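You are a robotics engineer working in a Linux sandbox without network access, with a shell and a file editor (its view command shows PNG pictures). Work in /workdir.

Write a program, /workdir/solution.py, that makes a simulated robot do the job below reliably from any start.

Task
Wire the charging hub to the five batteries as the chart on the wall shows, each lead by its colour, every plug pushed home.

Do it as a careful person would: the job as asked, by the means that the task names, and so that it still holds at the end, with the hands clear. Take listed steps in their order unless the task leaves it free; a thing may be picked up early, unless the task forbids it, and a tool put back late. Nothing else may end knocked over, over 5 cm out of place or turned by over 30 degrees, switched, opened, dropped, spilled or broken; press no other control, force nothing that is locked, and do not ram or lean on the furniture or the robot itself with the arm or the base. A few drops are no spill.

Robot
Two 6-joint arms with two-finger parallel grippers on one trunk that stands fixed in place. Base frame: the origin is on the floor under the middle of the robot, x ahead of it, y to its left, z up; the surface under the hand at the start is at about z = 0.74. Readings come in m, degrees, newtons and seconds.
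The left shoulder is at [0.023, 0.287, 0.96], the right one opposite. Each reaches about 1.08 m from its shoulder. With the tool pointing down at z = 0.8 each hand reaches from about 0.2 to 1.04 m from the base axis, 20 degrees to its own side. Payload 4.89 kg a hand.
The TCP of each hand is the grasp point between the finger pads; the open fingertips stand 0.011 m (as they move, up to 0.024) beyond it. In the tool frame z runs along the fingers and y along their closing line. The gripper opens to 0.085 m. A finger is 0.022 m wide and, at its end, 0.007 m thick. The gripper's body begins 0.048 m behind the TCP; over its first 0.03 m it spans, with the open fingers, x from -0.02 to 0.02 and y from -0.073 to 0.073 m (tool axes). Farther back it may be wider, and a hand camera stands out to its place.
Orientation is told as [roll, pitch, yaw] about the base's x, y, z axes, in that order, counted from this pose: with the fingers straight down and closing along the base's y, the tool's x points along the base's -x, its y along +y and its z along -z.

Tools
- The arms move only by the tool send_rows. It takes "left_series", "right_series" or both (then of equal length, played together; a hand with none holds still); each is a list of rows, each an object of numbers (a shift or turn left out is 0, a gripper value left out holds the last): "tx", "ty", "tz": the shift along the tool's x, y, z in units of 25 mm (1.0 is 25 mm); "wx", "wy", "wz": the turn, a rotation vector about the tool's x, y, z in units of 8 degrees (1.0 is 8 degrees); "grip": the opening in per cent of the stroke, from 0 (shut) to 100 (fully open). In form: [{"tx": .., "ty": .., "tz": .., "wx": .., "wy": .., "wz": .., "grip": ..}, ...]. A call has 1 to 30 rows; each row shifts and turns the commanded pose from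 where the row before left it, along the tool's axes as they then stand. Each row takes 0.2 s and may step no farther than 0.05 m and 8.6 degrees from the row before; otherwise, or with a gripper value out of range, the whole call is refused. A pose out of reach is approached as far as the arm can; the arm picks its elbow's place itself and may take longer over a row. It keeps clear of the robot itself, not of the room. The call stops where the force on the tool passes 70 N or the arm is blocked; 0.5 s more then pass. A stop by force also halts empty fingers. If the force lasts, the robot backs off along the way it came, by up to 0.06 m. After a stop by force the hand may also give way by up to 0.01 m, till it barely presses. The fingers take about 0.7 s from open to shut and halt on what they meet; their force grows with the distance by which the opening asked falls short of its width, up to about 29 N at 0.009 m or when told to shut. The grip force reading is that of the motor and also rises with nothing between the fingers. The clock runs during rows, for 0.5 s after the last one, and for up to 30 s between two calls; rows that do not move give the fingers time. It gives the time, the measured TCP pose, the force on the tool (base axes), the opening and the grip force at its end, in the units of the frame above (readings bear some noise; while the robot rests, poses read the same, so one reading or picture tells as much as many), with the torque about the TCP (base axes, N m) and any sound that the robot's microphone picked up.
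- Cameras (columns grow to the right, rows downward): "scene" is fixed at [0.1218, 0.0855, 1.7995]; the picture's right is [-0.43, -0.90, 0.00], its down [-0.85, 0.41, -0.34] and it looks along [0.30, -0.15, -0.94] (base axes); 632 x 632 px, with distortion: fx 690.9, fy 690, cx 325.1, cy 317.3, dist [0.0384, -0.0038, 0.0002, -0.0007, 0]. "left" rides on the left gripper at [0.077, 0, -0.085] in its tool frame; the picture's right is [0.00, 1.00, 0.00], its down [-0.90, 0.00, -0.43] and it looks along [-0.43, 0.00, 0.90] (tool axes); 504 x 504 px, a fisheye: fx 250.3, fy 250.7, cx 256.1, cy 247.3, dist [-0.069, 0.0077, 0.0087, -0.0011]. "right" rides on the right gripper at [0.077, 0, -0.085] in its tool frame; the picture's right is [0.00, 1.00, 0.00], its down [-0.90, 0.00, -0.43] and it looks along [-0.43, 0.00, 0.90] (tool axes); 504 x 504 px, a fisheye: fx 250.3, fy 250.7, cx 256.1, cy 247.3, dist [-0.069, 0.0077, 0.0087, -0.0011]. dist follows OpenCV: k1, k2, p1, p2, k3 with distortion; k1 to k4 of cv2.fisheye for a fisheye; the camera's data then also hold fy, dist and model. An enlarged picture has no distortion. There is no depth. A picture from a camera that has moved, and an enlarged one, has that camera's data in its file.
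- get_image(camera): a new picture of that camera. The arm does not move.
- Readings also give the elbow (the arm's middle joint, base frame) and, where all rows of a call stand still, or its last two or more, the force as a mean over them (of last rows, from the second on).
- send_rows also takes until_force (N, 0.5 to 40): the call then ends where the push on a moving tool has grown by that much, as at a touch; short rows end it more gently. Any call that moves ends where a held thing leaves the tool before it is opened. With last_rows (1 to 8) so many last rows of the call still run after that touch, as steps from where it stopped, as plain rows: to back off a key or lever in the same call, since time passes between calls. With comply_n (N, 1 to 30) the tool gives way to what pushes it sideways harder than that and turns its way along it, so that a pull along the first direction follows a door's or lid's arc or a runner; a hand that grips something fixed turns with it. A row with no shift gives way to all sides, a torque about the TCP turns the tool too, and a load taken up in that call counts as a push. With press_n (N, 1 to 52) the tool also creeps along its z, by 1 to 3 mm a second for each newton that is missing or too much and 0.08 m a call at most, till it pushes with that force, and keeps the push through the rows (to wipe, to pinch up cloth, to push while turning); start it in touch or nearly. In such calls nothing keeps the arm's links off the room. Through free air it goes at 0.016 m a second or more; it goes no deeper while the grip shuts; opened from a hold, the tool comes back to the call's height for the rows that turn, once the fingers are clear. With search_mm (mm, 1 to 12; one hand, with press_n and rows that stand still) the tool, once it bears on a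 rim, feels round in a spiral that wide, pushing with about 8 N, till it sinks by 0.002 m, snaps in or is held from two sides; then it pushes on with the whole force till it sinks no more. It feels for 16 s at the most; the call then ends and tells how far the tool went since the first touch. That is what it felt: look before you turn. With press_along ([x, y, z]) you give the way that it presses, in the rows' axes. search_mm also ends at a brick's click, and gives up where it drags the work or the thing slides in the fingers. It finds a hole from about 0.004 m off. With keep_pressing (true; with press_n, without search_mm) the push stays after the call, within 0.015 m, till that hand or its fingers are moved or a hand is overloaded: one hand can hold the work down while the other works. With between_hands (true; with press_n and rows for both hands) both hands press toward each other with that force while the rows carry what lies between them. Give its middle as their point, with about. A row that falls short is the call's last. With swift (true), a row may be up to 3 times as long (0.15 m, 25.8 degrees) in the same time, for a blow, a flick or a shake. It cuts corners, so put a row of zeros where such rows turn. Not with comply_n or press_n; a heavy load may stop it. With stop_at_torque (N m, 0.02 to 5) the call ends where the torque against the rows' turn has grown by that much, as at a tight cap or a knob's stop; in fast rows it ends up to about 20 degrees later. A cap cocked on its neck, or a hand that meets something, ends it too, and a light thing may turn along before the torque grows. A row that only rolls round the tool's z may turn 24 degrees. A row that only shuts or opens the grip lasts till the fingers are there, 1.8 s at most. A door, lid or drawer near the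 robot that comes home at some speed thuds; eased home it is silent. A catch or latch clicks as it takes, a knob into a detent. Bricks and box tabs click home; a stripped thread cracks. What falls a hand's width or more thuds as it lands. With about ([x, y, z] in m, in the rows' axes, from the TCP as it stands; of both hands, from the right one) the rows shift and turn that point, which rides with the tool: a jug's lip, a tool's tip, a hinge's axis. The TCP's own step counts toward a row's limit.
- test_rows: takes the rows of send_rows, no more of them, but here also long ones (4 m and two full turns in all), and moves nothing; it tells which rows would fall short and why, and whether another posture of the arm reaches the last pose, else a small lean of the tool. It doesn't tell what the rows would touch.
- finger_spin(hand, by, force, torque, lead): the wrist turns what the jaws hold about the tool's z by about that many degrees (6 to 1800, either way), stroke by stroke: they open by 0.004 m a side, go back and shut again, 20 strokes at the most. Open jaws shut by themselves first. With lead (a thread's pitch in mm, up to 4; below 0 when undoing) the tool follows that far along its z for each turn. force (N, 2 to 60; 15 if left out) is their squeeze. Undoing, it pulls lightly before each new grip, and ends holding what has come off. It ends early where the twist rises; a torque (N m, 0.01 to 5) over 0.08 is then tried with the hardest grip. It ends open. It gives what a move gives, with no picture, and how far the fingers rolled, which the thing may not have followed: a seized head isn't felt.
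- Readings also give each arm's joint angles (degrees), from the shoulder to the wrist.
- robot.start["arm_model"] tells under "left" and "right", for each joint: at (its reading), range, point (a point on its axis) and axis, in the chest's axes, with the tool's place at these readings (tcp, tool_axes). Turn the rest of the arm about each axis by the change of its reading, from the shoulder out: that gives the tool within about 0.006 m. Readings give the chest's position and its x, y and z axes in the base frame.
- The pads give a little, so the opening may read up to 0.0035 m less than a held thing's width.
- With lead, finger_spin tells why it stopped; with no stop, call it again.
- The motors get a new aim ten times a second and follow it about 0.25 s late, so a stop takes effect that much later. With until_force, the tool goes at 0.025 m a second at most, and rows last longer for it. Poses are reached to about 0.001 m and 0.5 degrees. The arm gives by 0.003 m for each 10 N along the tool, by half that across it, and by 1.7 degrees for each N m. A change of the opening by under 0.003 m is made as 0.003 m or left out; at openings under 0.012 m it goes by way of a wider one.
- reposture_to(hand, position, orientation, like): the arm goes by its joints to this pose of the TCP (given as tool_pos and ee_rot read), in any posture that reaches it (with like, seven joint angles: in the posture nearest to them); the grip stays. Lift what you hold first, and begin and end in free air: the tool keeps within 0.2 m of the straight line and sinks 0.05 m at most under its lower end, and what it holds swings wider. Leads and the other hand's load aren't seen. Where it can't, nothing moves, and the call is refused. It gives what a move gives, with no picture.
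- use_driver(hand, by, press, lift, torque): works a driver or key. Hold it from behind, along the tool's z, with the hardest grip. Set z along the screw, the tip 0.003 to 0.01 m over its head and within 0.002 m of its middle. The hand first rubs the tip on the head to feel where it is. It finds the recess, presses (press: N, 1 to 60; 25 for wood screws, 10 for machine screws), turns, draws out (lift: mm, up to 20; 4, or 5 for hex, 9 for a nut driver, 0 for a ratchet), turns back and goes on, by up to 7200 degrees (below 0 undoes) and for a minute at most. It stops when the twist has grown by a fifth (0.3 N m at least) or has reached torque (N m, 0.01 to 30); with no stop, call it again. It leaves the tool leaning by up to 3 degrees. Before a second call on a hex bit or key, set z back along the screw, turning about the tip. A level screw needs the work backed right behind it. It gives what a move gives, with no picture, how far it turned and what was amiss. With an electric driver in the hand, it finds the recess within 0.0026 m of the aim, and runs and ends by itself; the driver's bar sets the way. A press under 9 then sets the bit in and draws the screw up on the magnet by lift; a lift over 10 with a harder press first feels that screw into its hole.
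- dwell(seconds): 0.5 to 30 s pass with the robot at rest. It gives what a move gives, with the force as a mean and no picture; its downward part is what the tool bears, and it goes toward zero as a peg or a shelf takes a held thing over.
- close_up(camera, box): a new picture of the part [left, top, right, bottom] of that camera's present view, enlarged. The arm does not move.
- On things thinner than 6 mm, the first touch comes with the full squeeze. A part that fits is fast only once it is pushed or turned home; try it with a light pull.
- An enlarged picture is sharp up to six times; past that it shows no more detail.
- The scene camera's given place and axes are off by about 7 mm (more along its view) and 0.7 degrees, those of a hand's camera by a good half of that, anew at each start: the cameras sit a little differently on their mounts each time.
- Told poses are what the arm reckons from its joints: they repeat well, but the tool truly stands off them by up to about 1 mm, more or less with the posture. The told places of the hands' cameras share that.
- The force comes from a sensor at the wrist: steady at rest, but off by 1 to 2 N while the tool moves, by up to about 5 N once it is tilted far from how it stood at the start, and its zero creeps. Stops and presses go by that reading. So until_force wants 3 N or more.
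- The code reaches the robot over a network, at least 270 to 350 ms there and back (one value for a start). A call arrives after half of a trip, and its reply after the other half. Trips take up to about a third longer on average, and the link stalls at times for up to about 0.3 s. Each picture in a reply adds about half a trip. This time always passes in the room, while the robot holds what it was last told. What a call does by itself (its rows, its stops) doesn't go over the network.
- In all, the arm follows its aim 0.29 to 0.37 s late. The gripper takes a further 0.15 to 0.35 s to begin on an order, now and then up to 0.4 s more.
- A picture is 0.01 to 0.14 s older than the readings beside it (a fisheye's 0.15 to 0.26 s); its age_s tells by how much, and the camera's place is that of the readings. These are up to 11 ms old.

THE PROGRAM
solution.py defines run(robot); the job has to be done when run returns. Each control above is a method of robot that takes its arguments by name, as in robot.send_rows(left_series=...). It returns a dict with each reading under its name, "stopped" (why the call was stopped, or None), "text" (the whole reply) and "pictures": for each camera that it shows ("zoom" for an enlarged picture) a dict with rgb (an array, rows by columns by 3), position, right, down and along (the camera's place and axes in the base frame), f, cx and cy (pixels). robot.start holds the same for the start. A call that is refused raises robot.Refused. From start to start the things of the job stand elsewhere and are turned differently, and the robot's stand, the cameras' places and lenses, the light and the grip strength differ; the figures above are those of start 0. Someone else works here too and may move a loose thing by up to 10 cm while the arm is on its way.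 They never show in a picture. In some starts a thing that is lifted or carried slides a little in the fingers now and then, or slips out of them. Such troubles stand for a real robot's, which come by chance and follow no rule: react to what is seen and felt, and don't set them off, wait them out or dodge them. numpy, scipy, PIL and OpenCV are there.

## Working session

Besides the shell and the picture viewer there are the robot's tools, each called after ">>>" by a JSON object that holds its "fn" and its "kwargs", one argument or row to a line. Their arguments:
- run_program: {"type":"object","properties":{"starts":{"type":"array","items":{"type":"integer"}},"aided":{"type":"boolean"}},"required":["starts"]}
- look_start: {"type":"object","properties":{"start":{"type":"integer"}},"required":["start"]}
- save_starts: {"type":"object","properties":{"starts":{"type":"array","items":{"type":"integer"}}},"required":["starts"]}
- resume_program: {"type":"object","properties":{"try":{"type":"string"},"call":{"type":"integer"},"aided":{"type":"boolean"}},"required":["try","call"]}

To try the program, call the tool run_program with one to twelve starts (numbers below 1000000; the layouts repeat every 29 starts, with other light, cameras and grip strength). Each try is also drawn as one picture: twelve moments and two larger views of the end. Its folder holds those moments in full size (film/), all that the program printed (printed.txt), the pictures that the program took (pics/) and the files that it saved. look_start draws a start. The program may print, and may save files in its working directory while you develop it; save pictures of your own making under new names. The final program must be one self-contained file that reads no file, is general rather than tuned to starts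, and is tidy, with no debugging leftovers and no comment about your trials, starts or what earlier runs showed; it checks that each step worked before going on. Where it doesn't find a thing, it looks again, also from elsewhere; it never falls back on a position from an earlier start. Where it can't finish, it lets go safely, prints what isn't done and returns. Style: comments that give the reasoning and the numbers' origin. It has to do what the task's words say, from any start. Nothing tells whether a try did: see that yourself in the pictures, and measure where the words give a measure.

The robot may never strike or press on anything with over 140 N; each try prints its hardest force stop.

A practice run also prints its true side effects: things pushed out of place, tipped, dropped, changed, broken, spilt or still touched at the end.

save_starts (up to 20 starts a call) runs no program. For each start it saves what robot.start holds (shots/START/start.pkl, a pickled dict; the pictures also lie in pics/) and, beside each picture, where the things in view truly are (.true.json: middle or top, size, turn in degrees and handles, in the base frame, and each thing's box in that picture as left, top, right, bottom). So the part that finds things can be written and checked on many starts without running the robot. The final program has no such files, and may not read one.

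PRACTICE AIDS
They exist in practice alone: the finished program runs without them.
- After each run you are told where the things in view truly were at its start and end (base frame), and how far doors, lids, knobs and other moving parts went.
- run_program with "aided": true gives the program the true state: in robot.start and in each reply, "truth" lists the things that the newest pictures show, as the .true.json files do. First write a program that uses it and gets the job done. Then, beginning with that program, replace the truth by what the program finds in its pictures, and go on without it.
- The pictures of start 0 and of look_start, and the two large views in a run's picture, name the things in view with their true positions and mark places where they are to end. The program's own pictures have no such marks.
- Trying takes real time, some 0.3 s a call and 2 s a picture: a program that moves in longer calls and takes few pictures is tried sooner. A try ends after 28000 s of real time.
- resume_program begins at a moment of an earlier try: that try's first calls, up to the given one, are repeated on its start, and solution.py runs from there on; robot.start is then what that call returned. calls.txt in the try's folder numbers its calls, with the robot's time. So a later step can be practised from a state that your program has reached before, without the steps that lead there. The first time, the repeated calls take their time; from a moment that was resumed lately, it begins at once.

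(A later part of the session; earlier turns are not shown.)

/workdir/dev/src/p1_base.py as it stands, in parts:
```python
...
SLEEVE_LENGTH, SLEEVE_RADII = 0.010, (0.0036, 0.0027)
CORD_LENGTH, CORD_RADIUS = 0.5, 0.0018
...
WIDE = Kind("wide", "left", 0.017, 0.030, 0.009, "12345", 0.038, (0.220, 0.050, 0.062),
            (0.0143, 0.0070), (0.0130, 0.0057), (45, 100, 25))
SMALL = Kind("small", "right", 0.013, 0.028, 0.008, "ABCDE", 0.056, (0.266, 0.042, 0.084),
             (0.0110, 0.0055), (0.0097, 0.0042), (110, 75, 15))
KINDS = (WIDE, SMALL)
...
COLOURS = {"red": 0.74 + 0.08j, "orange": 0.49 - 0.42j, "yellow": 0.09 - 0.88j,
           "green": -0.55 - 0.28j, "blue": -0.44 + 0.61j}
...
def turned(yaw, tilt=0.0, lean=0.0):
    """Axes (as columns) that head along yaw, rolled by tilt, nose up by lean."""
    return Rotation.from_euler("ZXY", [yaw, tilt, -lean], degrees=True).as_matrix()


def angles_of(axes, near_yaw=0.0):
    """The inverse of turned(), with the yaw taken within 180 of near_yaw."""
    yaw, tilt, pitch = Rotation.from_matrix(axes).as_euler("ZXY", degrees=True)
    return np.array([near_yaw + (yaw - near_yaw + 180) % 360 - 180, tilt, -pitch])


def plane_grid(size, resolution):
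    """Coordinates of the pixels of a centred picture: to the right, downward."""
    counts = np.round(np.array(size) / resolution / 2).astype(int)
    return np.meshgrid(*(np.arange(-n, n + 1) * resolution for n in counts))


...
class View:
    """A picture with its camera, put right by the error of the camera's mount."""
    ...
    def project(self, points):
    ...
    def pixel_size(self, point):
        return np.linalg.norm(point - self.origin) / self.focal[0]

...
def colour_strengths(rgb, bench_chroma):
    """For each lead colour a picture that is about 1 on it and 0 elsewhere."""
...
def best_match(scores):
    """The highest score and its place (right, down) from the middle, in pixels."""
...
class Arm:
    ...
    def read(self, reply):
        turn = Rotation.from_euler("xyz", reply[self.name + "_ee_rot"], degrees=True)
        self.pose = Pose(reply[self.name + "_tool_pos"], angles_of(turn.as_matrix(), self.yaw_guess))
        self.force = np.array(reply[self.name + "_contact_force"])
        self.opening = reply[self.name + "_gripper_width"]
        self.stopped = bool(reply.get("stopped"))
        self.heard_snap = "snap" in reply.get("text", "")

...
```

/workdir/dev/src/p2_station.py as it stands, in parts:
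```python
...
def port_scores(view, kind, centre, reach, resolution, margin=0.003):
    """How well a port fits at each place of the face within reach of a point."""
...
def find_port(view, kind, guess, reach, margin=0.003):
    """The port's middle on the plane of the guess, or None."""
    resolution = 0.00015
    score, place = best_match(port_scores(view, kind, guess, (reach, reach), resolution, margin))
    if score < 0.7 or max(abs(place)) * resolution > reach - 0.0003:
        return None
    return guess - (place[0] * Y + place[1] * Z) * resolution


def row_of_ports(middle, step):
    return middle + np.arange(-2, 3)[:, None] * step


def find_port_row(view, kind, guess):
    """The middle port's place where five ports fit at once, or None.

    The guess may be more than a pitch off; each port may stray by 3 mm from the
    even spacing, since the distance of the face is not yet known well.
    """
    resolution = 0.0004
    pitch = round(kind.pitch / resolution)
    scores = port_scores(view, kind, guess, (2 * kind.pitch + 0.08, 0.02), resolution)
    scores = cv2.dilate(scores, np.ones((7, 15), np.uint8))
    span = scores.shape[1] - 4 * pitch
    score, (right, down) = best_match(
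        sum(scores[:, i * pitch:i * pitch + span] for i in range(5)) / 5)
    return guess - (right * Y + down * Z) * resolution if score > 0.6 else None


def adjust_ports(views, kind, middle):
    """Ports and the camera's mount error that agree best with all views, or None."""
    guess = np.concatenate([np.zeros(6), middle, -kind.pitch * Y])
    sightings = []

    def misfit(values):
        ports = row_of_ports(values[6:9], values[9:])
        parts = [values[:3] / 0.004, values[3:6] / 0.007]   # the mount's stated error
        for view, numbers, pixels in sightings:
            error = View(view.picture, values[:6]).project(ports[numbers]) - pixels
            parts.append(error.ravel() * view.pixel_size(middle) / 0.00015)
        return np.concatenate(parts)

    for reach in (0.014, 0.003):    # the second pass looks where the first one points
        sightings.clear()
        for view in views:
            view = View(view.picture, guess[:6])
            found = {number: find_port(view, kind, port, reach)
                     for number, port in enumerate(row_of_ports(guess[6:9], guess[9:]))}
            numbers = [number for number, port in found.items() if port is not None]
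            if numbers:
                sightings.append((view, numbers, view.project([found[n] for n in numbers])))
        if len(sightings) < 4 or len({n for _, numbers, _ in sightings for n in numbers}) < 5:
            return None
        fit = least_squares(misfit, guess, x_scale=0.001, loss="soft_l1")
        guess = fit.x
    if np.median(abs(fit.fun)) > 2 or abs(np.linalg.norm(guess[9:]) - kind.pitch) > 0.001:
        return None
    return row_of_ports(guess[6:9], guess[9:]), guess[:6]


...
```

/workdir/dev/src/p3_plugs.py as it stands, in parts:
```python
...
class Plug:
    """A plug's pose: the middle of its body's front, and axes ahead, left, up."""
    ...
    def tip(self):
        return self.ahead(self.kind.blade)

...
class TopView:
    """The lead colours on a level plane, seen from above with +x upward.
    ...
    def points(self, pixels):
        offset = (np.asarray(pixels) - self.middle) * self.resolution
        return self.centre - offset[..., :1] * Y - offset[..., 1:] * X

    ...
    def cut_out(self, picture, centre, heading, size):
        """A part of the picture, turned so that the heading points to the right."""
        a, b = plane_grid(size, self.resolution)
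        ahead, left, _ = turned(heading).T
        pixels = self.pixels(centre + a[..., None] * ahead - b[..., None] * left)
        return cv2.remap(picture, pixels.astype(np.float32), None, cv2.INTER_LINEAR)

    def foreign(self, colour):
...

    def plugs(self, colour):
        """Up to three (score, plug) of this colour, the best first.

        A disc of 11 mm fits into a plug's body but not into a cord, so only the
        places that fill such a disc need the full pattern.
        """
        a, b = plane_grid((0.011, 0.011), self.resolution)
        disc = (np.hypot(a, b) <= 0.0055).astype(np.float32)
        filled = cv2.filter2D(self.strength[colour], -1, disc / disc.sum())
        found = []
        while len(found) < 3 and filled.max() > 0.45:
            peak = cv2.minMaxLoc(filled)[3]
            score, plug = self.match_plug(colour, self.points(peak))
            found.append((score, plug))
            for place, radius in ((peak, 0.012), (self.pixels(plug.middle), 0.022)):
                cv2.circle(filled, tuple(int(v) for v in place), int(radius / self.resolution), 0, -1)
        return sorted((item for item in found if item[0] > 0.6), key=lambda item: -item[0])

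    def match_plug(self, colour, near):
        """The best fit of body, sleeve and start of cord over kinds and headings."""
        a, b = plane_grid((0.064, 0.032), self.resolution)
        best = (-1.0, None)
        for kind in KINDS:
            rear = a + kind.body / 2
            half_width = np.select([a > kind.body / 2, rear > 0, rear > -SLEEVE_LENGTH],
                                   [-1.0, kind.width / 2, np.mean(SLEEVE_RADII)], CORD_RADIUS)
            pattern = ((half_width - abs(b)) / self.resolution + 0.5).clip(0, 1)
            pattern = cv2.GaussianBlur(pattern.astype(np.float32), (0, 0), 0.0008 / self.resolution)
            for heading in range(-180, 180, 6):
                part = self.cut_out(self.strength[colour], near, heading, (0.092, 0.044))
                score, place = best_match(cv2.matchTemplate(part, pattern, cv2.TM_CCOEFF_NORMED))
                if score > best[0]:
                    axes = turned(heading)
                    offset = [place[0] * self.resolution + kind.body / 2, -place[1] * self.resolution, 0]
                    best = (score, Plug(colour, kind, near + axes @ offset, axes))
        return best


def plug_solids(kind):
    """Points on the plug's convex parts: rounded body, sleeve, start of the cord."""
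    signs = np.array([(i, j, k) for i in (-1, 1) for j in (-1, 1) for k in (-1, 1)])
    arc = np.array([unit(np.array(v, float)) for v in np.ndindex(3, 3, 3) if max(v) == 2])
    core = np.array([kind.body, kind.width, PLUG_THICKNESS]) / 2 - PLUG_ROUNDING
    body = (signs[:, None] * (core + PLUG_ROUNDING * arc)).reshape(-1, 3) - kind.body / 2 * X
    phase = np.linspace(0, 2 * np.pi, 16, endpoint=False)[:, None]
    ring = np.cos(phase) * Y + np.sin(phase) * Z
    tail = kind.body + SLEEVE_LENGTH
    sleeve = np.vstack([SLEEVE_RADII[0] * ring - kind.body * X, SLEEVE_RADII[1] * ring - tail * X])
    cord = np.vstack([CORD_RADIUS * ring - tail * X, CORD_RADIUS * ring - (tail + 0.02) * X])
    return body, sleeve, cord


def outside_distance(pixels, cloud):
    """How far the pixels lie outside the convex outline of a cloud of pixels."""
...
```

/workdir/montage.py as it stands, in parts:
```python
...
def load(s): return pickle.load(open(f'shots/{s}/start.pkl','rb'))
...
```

View /workdir/v/a.png

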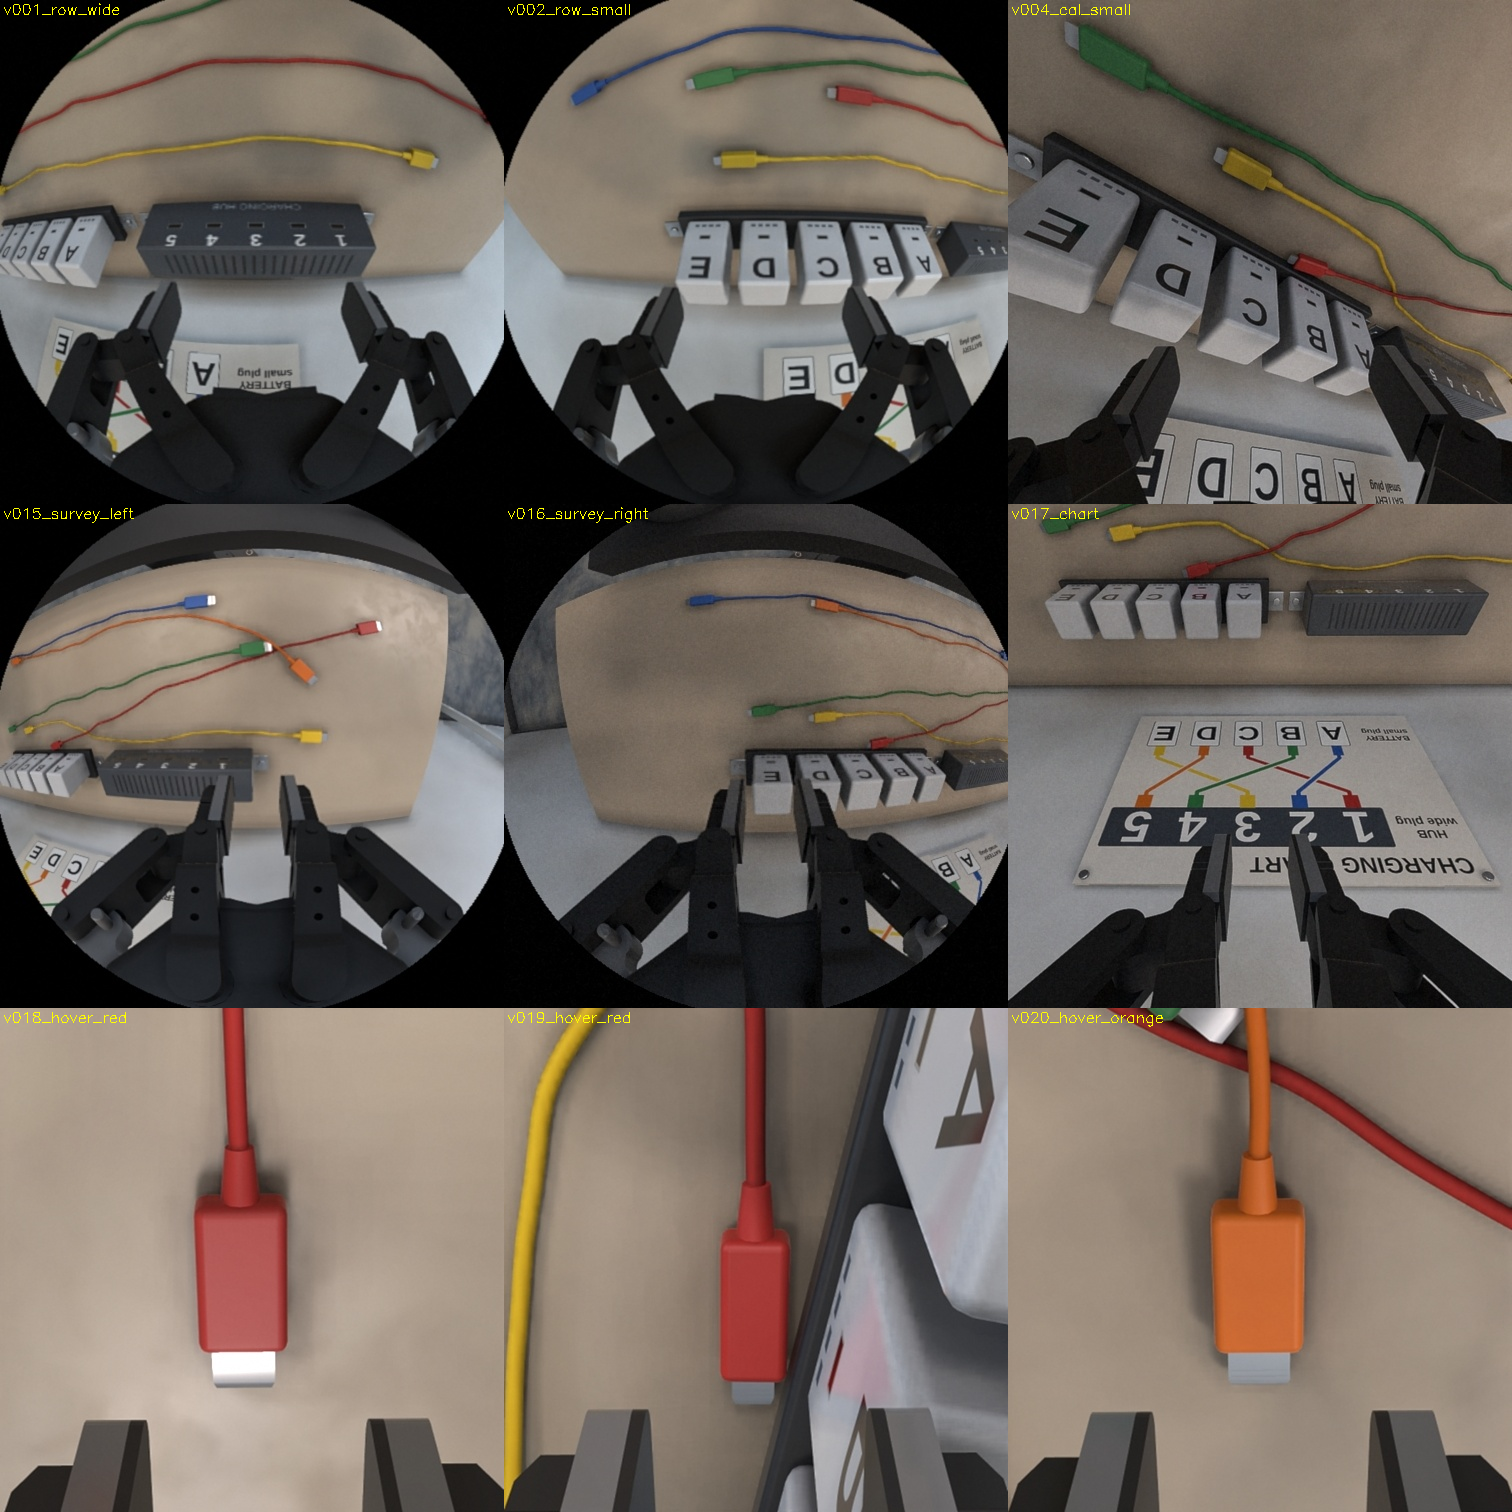

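```bash
cd /workdir/dev/src; python - <<'E'
import re
s=open('p2_station.py').read()
a=s.index('def find_port_row'); b=s.index('def adjust_ports')
s=s[:a]+'''def find_port_row(view, kind, guess):
    """The middle port's place where five ports fit at once, or None.

    The guess may be more than a pitch off.  If it is off in depth as well, the
    row looks too long or too short on its plane, so several scales are tried.
    """
    resolution = 0.0004
    scores = port_scores(view, kind, guess, (2 * kind.pitch + 0.09, 0.025), resolution)
    scores = cv2.dilate(scores, np.ones((5, 7), np.uint8))
    best_score, middle = 0.55, None
    for scale in np.linspace(0.88, 1.12, 25):
        pitch = round(scale * kind.pitch / resolution)
        span = scores.shape[1] - 4 * pitch
        score, (right, down) = best_match(
            np.min([scores[:, i * pitch:i * pitch + span] for i in range(5)], axis=0))
        if score > best_score:
            seen = guess - (right * Y + down * Z) * resolution
            best_score, middle = score, view.origin + (seen - view.origin) / scale
    return middle


'''+s[b:]
s=s.replace('''def row_of_ports(middle, step):
    return middle + np.arange(-2, 3)[:, None] * step
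''','''def row_of_ports(kind, middle, yaw=0.0):
    """The five ports from left to right."""
    return middle + np.arange(2, -3, -1)[:, None] * kind.pitch * turned(yaw)[:, 1]
''')
s=s.replace("guess = np.concatenate([np.zeros(6), middle, -kind.pitch * Y])","guess = np.concatenate([np.zeros(6), middle, [0.0]])    # mount error, middle port, yaw")
s=s.replace("ports = row_of_ports(values[6:9], values[9:])","ports = row_of_ports(kind, values[6:9], values[9])")
s=s.replace("enumerate(row_of_ports(guess[6:9], guess[9:]))","enumerate(row_of_ports(kind, guess[6:9], guess[9]))")
s=s.replace('''x_scale=0.001, loss''','''x_scale=[0.001] * 9 + [0.1], loss''')
s=s.replace('''    if np.median(abs(fit.fun)) > 2 or abs(np.linalg.norm(guess[9:]) - kind.pitch) > 0.001:
        return None
    return row_of_ports(guess[6:9], guess[9:]), guess[:6]''','''    if np.percentile(abs(fit.fun), 75) > 4:     # 0.6 mm
        return None
    return row_of_ports(kind, guess[6:9], guess[9]), guess[:6]''')
s=s.replace('''    resolution = 0.00015
    score, place''','''    resolution = max(0.6 * view.pixel_size(guess), 0.0001)
    score, place''')
open('p2_station.py','w').write(s)

s=open('p3_plugs.py').read()
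a=s.index('    def plugs(self'); b=s.index('def plug_solids')
s=s[:a]+'''    def plugs(self, colour):
        """The plugs of this colour, the most plug-like first.

        A disc of 11 mm fits into a plug's body but not into a cord, so only the
        places that fill such a disc need the full pattern.
        """
        a, b = plane_grid((0.011, 0.011), self.resolution)
        disc = (np.hypot(a, b) <= 0.0055).astype(np.float32)
        filled = cv2.filter2D(self.strength[colour], -1, disc / disc.sum())
        found = []
        while len(found) < 4 and filled.max() > 0.5:
            peak = cv2.minMaxLoc(filled)[3]
            found.append(self.match_plug(colour, self.points(peak)))
            for place in (peak, self.pixels(found[-1][1].ahead(-0.02))):
                cv2.circle(filled, np.round(place).astype(int), int(0.026 / self.resolution), 0, -1)
        return [plug for score, plug in sorted(found, key=lambda item: -item[0]) if score > 0.75]

    def match_plug(self, colour, near):
        """Score and pose of the best fit of body, sleeve and start of cord.

        The pattern lies between the two kinds, which are told apart later.
        """
        width, body = (WIDE.width + SMALL.width) / 2, (WIDE.body + SMALL.body) / 2
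        a, b = plane_grid((0.064, 0.032), self.resolution)
        half_width = np.select([a > body / 2, a > -body / 2, a > -body / 2 - SLEEVE_LENGTH],
                               [-1.0, width / 2, np.mean(SLEEVE_RADII)], CORD_RADIUS)
        pattern = ((half_width - abs(b)) / self.resolution + 0.5).clip(0, 1).astype(np.float32)
        pattern = cv2.GaussianBlur(pattern, (0, 0), 0.0012 / self.resolution)

        def fit(heading):
            part = self.cut_out(self.strength[colour], near, heading, (0.092, 0.044))
            return *best_match(cv2.matchTemplate(part, pattern, cv2.TM_CCOEFF_NORMED)), heading

        rough = max(map(fit, range(-180, 180, 15)), key=lambda item: item[0])[2]
        score, place, heading = max(map(fit, range(rough - 9, rough + 10, 3)), key=lambda item: item[0])
        axes = turned(heading)
        front = near + axes @ [place[0] * self.resolution + body / 2, -place[1] * self.resolution, 0]
        across = self.cut_out(self.strength[colour], front - body / 2 * axes[:, 0], heading, (0.016, 0.03))
        seen_width = (across.mean(1) > across.max() / 2).sum() * self.resolution
        return score, Plug(colour, WIDE if seen_width > width + 0.001 else SMALL, front, axes)


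'''+s[b:]
s=s.replace('''        a, b = plane_grid(size, self.resolution)
        ahead, left, _ = turned(heading).T
        pixels = self.pixels(centre + a[..., None] * ahead - b[..., None] * left)
        return cv2.remap(picture, pixels.astype(np.float32), None, cv2.INTER_LINEAR)
''','''        half = np.round(np.array(size) / self.resolution / 2).astype(int)
        sin, cos = np.sin(np.radians(heading)), np.cos(np.radians(heading))
        turn = np.array([[-sin, cos], [-cos, -sin]])
        warp = np.column_stack([turn, self.pixels(centre) - turn @ half])
        return cv2.warpAffine(picture, warp, tuple(2 * half + 1),
                              flags=cv2.INTER_LINEAR | cv2.WARP_INVERSE_MAP)
''')
s+='''def fit_plug(view, bench_chroma, guess, spread, face_x=None):
    """Fit the plug's outline to its colour's outline in an enlarged picture.

    spread tells how far the guess may be off: ahead, left, up (m) and roll,
    pitch, yaw (degrees).  With face_x the blade's tip is known to touch that
    plane.  Gives the plug and the share of its outline that the picture bears
    out, which is near 0 if no such plug is there.
    """
    strength = cv2.GaussianBlur(colour_strengths(view.rgb, bench_chroma)[guess.colour], (0, 0), 1.0)
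    solids, size = plug_solids(guess.kind), view.pixel_size(guess.middle)
    inside = np.zeros(strength.shape, np.uint8)
    cv2.fillConvexPoly(inside, cv2.convexHull(view.project(
        guess.front + solids[0] @ guess.axes.T).round().astype(np.int32)), 1)
    level = np.percentile(strength[inside > 0], 70) if inside.any() else 0.0
    if level < 0.4:
        return guess, 0.0
    contours, _ = cv2.findContours((strength > level / 2).astype(np.uint8),
                                   cv2.RETR_EXTERNAL, cv2.CHAIN_APPROX_NONE)
    edge = np.vstack(contours)[::3, 0].astype(float)
    edge = edge[np.all((edge > 1) & (edge < np.array(strength.shape) - 2), axis=1)]

    def placed(values):
        steps = values[:6] * spread
        axes = guess.axes @ Rotation.from_rotvec(steps[3:], degrees=True).as_matrix()
        middle = guess.middle + guess.axes @ steps[:3]
        return replace(guess, front=middle + guess.kind.body / 2 * axes[:, 0], axes=axes)

    def distances(values, pixels):
        plug = placed(values)
        parts = [outside_distance(pixels, view.project(plug.front + solid @ plug.axes.T))
                 for solid in solids]
        # values[6] lets blur and shading make the whole outline fatter or thinner.
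        return np.min(parts, axis=0) * size + values[6] * 0.0001, np.argmin(parts, axis=0)

    def misfit(values, pixels, tolerance):
        # Neighbouring pixels err alike, so they count as 40 measurements in all.
        errors = np.arctan(distances(values, pixels)[0] / tolerance) * tolerance / 0.0002
        touch = [] if face_x is None else [(placed(values).tip[0] - face_x) / 0.0004]
        return np.concatenate([errors * np.sqrt(40 / len(pixels)), values, touch])

    values = np.zeros(7)
    for tolerance in (0.003, 0.0008, 0.0003):
        distance, part = distances(values, edge)
        pixels = edge[(abs(distance) < 2.5 * tolerance) & (part < 2)]   # the cord may bend
        if len(pixels) < 20:
            return guess, 0.0
        values = least_squares(misfit, values, args=(pixels, tolerance), method="lm",
                               diff_step=None, xtol=1e-3, ftol=1e-3).x
    plug = placed(values)
    distance, part = distances(values, edge)
    body = view.project(plug.front + solids[0] @ plug.axes.T).astype(np.float32)
    length = cv2.arcLength(cv2.convexHull(body), True)
    return plug, 3 * np.sum((abs(distance) < 0.0005) & (part == 0)) / length


'''
open('p3_plugs.py','w').write(s)
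E
cd /workdir; cat > dev/off.py <<'E'
import glob,pickle,time,sys
for f in sorted(glob.glob('/workdir/dev/src/p*.py')): exec(open(f).read())
np.set_printoptions(precision=4,suppress=True,linewidth=220)
KN={k.name:k for k in KINDS}
def L(f): return pickle.load(open(f,'rb'))
def draw(view,plug,im=None,col=(255,255,255)):
    im=view.rgb.copy() if im is None else im
    for s in plug_solids(plug.kind)[:2]:
        cv2.polylines(im,[cv2.convexHull((view.project(plug.front+s@plug.axes.T)*16).astype(np.int32))],True,col,1,cv2.LINE_AA,4)
    return im
def sheet(ims,cols,out,S=None):
    if S: ims=[cv2.resize(i,(S,int(S*i.shape[0]/i.shape[1])),interpolation=cv2.INTER_AREA) for i in ims]
    ims=list(ims)
    while len(ims)%cols: ims.append(ims[0]*0)
    cv2.imwrite(out,np.vstack([np.hstack(ims[i:i+cols]) for i in range(0,len(ims),cols)])[...,::-1])
E
cat > /tmp/t1.py <<'E'
exec(open('/workdir/dev/off.py').read())
ims=[]
for r in sorted(glob.glob('/workdir/runs/009_*')):
    print(r)
    for k in KINDS:
        d=L(glob.glob(r+f'/*row_{k.name}.pkl')[0]); t=time.time(); m=find_port_row(View(d['picture'],np.zeros(6)),k,d['rough']); print(m,time.time()-t)
        t=time.time(); a=adjust_ports([View(L(f)['picture'],np.zeros(6)) for f in sorted(glob.glob(r+f'/*cal_{k.name}.pkl'))],k,m); print(a and (a[0][[0,2,4]].ravel(),a[1]),time.time()-t)
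    fs=sorted(glob.glob(r+'/*survey*.pkl'))
    if not fs: continue
    D=[L(f) for f in fs]; face=D[0]['face']; t=time.time()
    top=TopView([(View(d['picture'],d['err']),d['chroma']) for d in D],[face[0]-0.11,face[1],0.746],(1.2,0.38),0.0015); t1=time.time()-t
    P=[p for c in COLOURS for p in top.plugs(c)]; print('time',t1,time.time()-t,[(p.colour,p.kind.name,round(p.middle[1],2),round(p.heading)) for p in P])
    for f in sorted(glob.glob(r+'/*hover*.pkl')):
        d=L(f); v=View(d['picture'],d['err']); c,k,fr,ax=d['plug']; t=time.time()
        top=TopView([(v,d['chroma'])],fr,(0.12,0.12),0.001); g=top.plugs(c)
        if not g: print('none',f); continue
        g=g[0]; g=replace(g,front=np.r_[g.front[:2],0.7445])
        out=[fit_plug(v,d['chroma'],replace(g,kind=k),np.array([.004,.004,.001,1,3,5])) for k in KINDS]
        p,s=max(out,key=lambda o:o[1]); T=[t_ for n,t_ in d['truth'].items() if n==f'{c} {p.kind.name} plug'][0]
        cen=(p.tip+p.tail)/2
        print(c,g.kind.name,p.kind.name,[round(o[1],2) for o in out],'err',(cen-T['centre'])*1000,angles_of(p.axes).round(1),(T['yaw']+270)%360-180,T['tilt'],round(time.time()-t,2))
        ims.append(draw(v,p)[100:440,130:380])
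sheet(ims,6,'/workdir/v/a.png')
E
python /tmp/t1.py
```

```text
/workdir/runs/009_start13
[ 0.4936 -0.0011  0.7711] 0.11017704010009766
(array([ 0.4915,  0.0717,  0.777 ,  0.4912, -0.0043,  0.777 ,  0.4909, -0.0803,  0.777 ]), array([-0.0016,  0.0031, -0.0029,  0.0011, -0.0097,  0.0037])) 0.6836693286895752
[ 0.4963 -0.3127  0.7716] 0.10408687591552734
(array([ 0.4921, -0.2025,  0.7747,  0.4928, -0.3145,  0.7747,  0.4935, -0.4265,  0.7747]), array([-0.0013, -0.0007, -0.003 , -0.0071, -0.0004, -0.004 ])) 0.3518052101135254
/workdir/runs/009_start3
[0.4415 0.0934 0.7729] 0.08305788040161133
(array([0.4409, 0.1691, 0.7775, 0.4405, 0.0931, 0.7775, 0.4401, 0.0171, 0.7775]), array([ 0.0001,  0.0012, -0.0009, -0.005 , -0.0039,  0.0125])) 0.5865509510040283
[ 0.438  -0.2082  0.7759] 0.09731674194335938
(array([ 0.441 , -0.1018,  0.7756,  0.4407, -0.2138,  0.7756,  0.4404, -0.3258,  0.7756]), array([-0.0036,  0.0011,  0.0048, -0.0001, -0.0079,  0.006 ])) 0.35462093353271484
time 0.3313419818878174 0.6225967407226562 [('red', 'wide', np.float64(0.36), 108), ('red', 'wide', np.float64(-0.17), -78), ('orange', 'wide', np.float64(0.27), 48), ('orange', 'small', np.float64(-0.26), -96), ('yellow', 'small', np.float64(-0.26), -84), ('yellow', 'wide', np.float64(0.28), 87), ('green', 'small', np.float64(-0.34), -81), ('green', 'wide', np.float64(0.21), 99), ('blue', 'wide', np.float64(0.14), 90), ('blue', 'small', np.float64(-0.41), -90)]
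red wide wide [np.float64(0.89), np.float64(0.5)] err [-0.149  -0.5623 -0.0268] [108.6   0.   -1.5] 109.0 90 0.47
red small small [np.float64(0.32), np.float64(0.85)] err [-0.9329 -2.8171 -0.2411] [-79.1   0.1   3.6] -79.0 90 0.53
orange wide wide [np.float64(0.89), np.float64(0.53)] err [ 0.3339 -0.6774 -1.9833] [48.2  0.  -5.7] 48.0 85 0.36
yellow small small [np.float64(0.3), np.float64(0.85)] err [-0.7558  0.0692  0.4955] [-83.8  -0.1   3.4] -83.0 90 0.51
yellow wide wide [np.float64(0.76), np.float64(0.33)] err [-0.7073 -3.1306 -0.2468] [87.3  0.1  4.4] 88.0 90 0.45
green small small [np.float64(0.29), np.float64(0.85)] err [-0.1803 -0.0951  0.3018] [-82.2  -0.    3.2] -82.0 90 0.59
blue small wide [np.float64(0.87), np.float64(0.51)] err [-0.6866  0.0298 -0.2087] [89.6  0.1 -2.9] 90.0 90 0.47
/workdir/runs/009_start4
[0.5969 0.0951 0.7712] 0.07665514945983887
(array([0.5908, 0.171 , 0.7769, 0.5907, 0.095 , 0.7769, 0.5906, 0.019 , 0.7769]), array([ 0.0004,  0.0001, -0.006 ,  0.0002, -0.0046,  0.0017])) 0.5694329738616943
[ 0.5958 -0.2163  0.7768] 0.07809662818908691
(array([ 0.592 , -0.103 ,  0.7752,  0.5917, -0.215 ,  0.7752,  0.5914, -0.327 ,  0.7752]), array([ 0.0015, -0.0052,  0.0004, -0.0041, -0.0018,  0.0073])) 0.3415262699127197
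time 0.21713995933532715 0.49745965003967285 [('red', 'small', np.float64(-0.22), -93), ('red', 'wide', np.float64(0.33), 87), ('orange', 'small', np.float64(-0.28), -90), ('orange', 'wide', np.float64(0.27), 87), ('yellow', 'small', np.float64(-0.33), -90), ('yellow', 'wide', np.float64(0.22), 90), ('green', 'small', np.float64(-0.33), -90), ('green', 'wide', np.float64(0.21), 84), ('blue', 'small', np.float64(-0.47), -99), ('blue', 'wide', np.float64(0.08), 84)]
red wide wide [np.float64(0.89), np.float64(0.51)] err [-0.7741  1.4117 -0.106 ] [84.9  0.3 -0.9] 85.0 90 0.44
red wide wide [np.float64(0.89), np.float64(0.5)] err [-0.805   1.3774  0.0825] [84.9 -0.1 -0.8] 85.0 90 0.44
orange small small [np.float64(0.29), np.float64(0.84)] err [ 0.7443 -0.4225  0.3358] [-90.1  -0.2   3.9] -91.0 90 0.59
yellow wide wide [np.float64(0.89), np.float64(0.5)] err [-1.1078  1.6624  0.0474] [90.8  0.  -1.9] 91.0 90 0.46
yellow wide wide [np.float64(0.89), np.float64(0.5)] err [-0.7286  1.77    0.055 ] [90.8 -0.  -1.8] 91.0 90 0.47
green small small [np.float64(0.26), np.float64(0.83)] err [ 0.1587 -1.4473 -1.8704] [-90.2  -0.7   0.5] -90.0 87 0.57
blue wide wide [np.float64(0.89), np.float64(0.5)] err [-0.5957  1.0578 -0.8717] [82.9 -0.1 -3.4] 83.0 88 0.52
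blue small small [np.float64(0.3), np.float64(0.87)] err [0.0119 0.0713 0.3834] [-99.2  -0.1  -0.2] -100.0 90 0.57
/workdir/runs/009_start5
[0.5535 0.0444 0.7679] 0.08177733421325684
(array([ 0.5408,  0.1223,  0.7762,  0.5407,  0.0463,  0.7762,  0.5406, -0.0297,  0.7762]), array([ 0.0017,  0.0003, -0.0115,  0.0099, -0.0012, -0.0037])) 0.6186234951019287
[ 0.545  -0.2643  0.77  ] 0.07608580589294434
(array([ 0.5422, -0.1526,  0.7754,  0.5424, -0.2646,  0.7754,  0.5426, -0.3766,  0.7754]), array([-0.0003,  0.0021, -0.0045, -0.0008,  0.0001, -0.0002])) 0.29079604148864746
time 0.2713642120361328 0.620898962020874 [('red', 'small', np.float64(-0.44), -90), ('red', 'wide', np.float64(0.1), 96), ('orange', 'small', np.float64(-0.42), -87), ('orange', 'wide', np.float64(0.13), 93), ('yellow', 'wide', np.float64(-0.32), -84), ('yellow', 'wide', np.float64(0.22), 84), ('green', 'small', np.float64(-0.5), -81), ('green', 'wide', np.float64(0.05), 99), ('blue', 'wide', np.float64(0.22), 90), ('blue', 'small', np.float64(-0.33), -93)]
none /workdir/runs/009_start5/v018_hover_red.pkl
orange small small [np.float64(0.31), np.float64(0.84)] err [ 0.9441 -0.5261  0.3888] [-86.7  -0.1   3.4] -87.0 90 0.56
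yellow small small [np.float64(0.32), np.float64(0.88)] err [0.7685 0.4338 0.5283] [-83.9  -0.2  -0.5] -84.0 90 0.53
green small small [np.float64(0.3), np.float64(0.84)] err [ 1.3416 -1.3952  0.3227] [-81.9  -0.1   3.2] -82.0 90 0.4
blue small small [np.float64(0.3), np.float64(0.84)] err [ 0.8226 -0.5731  0.2341] [-90.7  -0.1   2.8] -91.0 90 0.49
```

View /workdir/v/a.png

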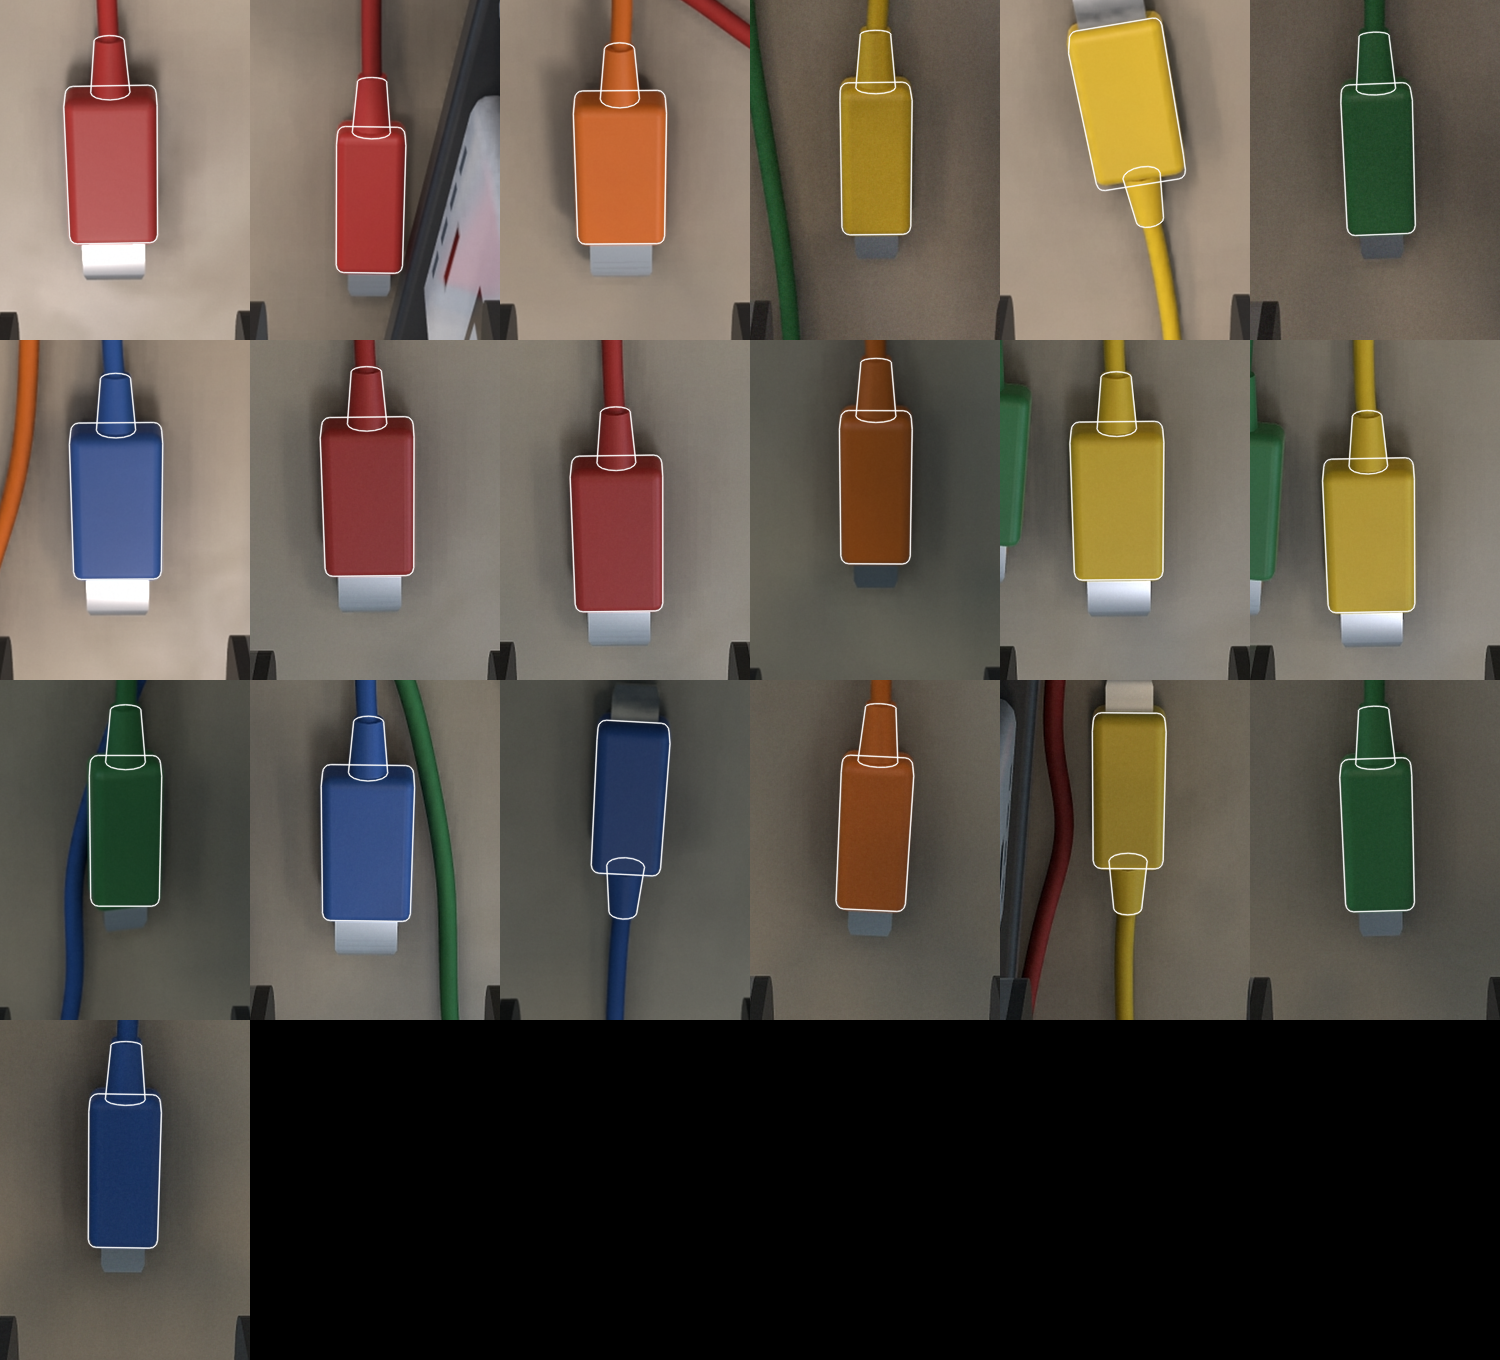

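```bash
cd /workdir; cat > /tmp/t2.py <<'E'
exec(open('/workdir/dev/off.py').read())
for f in sorted(glob.glob('/workdir/runs/009_*/*hover*.pkl')):
    d=L(f); v=View(d['picture'],d['err']); c,k,fr,ax=d['plug']
    top=TopView([(v,d['chroma'])],fr,(0.12,0.12),0.001); g=top.plugs(c)
    if not g: continue
    g=g[0]; g=replace(g,front=np.r_[g.front[:2],0.7445])
    PLUG_ROUNDING=0.0015; SLEEVE_LENGTH=0.01; SLEEVE_RADII=(0.0036,0.0027)
    p,s=max([fit_plug(v,d['chroma'],replace(g,kind=k._replace(body=0.03)),np.array([.004,.004,.0001,.1,.1,5])) for k in KINDS],key=lambda o:o[1])
    T=d['truth'][f'{c} {p.kind.name} plug']
    if T['tilt']!=90: continue
    st=cv2.GaussianBlur(colour_strengths(v.rgb,d['chroma'])[c],(0,0),1.0); u=v.project(p.middle).astype(int); lev=np.median(st[u[1]-40:u[1]+40,u[0]-20:u[0]+20])
    e=np.vstack(cv2.findContours((st>lev/2).astype(np.uint8),0,1)[0])[:,0].astype(float)
    def res(x,e):
        global PLUG_ROUNDING,SLEEVE_LENGTH,SLEEVE_RADII,CORD_RADIUS
        PLUG_ROUNDING=x[5]/1000; SLEEVE_LENGTH=x[6]/1000; SLEEVE_RADII=x[7:9]/1000; CORD_RADIUS=x[9]/1000
        k=p.kind._replace(body=x[3]/1000,width=x[4]/1000); A=turned(p.heading+x[2]); F=p.front+A@[x[0]/1000,x[1]/1000,0]
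        return np.min([outside_distance(e,v.project(F+s@A.T)) for s in plug_solids(k)],0)
    x=np.array([0,0,0,30,p.kind.width*1000,1.5,10,3.6,2.7,1.8]); e=e[(abs(res(x,e))<6)&(np.linalg.norm(e-v.project(p.ahead(-0.018)),axis=1)<150)]
    r=least_squares(res,x,args=(e,),loss='soft_l1',diff_step=None); print(c,p.kind.name,r.x[3:].round(2),np.std(r.fun).round(2),round(lev,2))
E
python /tmp/t2.py
```

```text
red wide [30.05 17.01  2.03 10.1   3.81  2.55  1.83] 0.44 0.74
red small [30.01 12.98  2.03 10.36  3.61  2.48  1.67] 0.47 1.15
yellow small [29.56 12.72  1.95 10.18  3.59  2.45  1.71] 0.75 1.15
yellow wide [29.48 16.72  1.66 10.45  3.63  2.46  1.75] 0.69 1.02
green small [29.55 12.63  1.97 10.2   3.5   2.47  1.76] 0.51 1.27
blue wide [29.73 16.82  2.06 10.31  3.72  2.48  1.77] 0.73 0.74
red wide [29.91 16.82  1.92 10.33  3.71  2.51  1.77] 0.4 0.96
red wide [30.09 16.9   2.02 10.23  3.72  2.5   1.78] 0.41 0.95
orange small [29.38 12.58  1.86 10.35  3.52  2.39  1.69] 0.41 1.33
yellow wide [29.97 16.96  1.98 10.17  3.8   2.56  1.83] 0.49 0.86
yellow wide [30.02 16.95  2.01 10.19  3.87  2.55  1.83] 0.5 0.83
blue small [26.84 12.76  0.7  11.29  3.65  2.49  1.72] 1.07 0.78
orange small [29.37 12.59  1.84 10.07  3.55  2.47  1.71] 0.38 1.16
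yellow small [27.28 12.79  0.95 11.07  3.66  2.53  1.74] 1.17 0.86
green small [29.32 12.6   1.9  10.24  3.52  2.45  1.75] 0.52 1.26
blue small [29.49 12.62  2.13 10.16  3.48  2.43  1.66] 0.47 1.19
```

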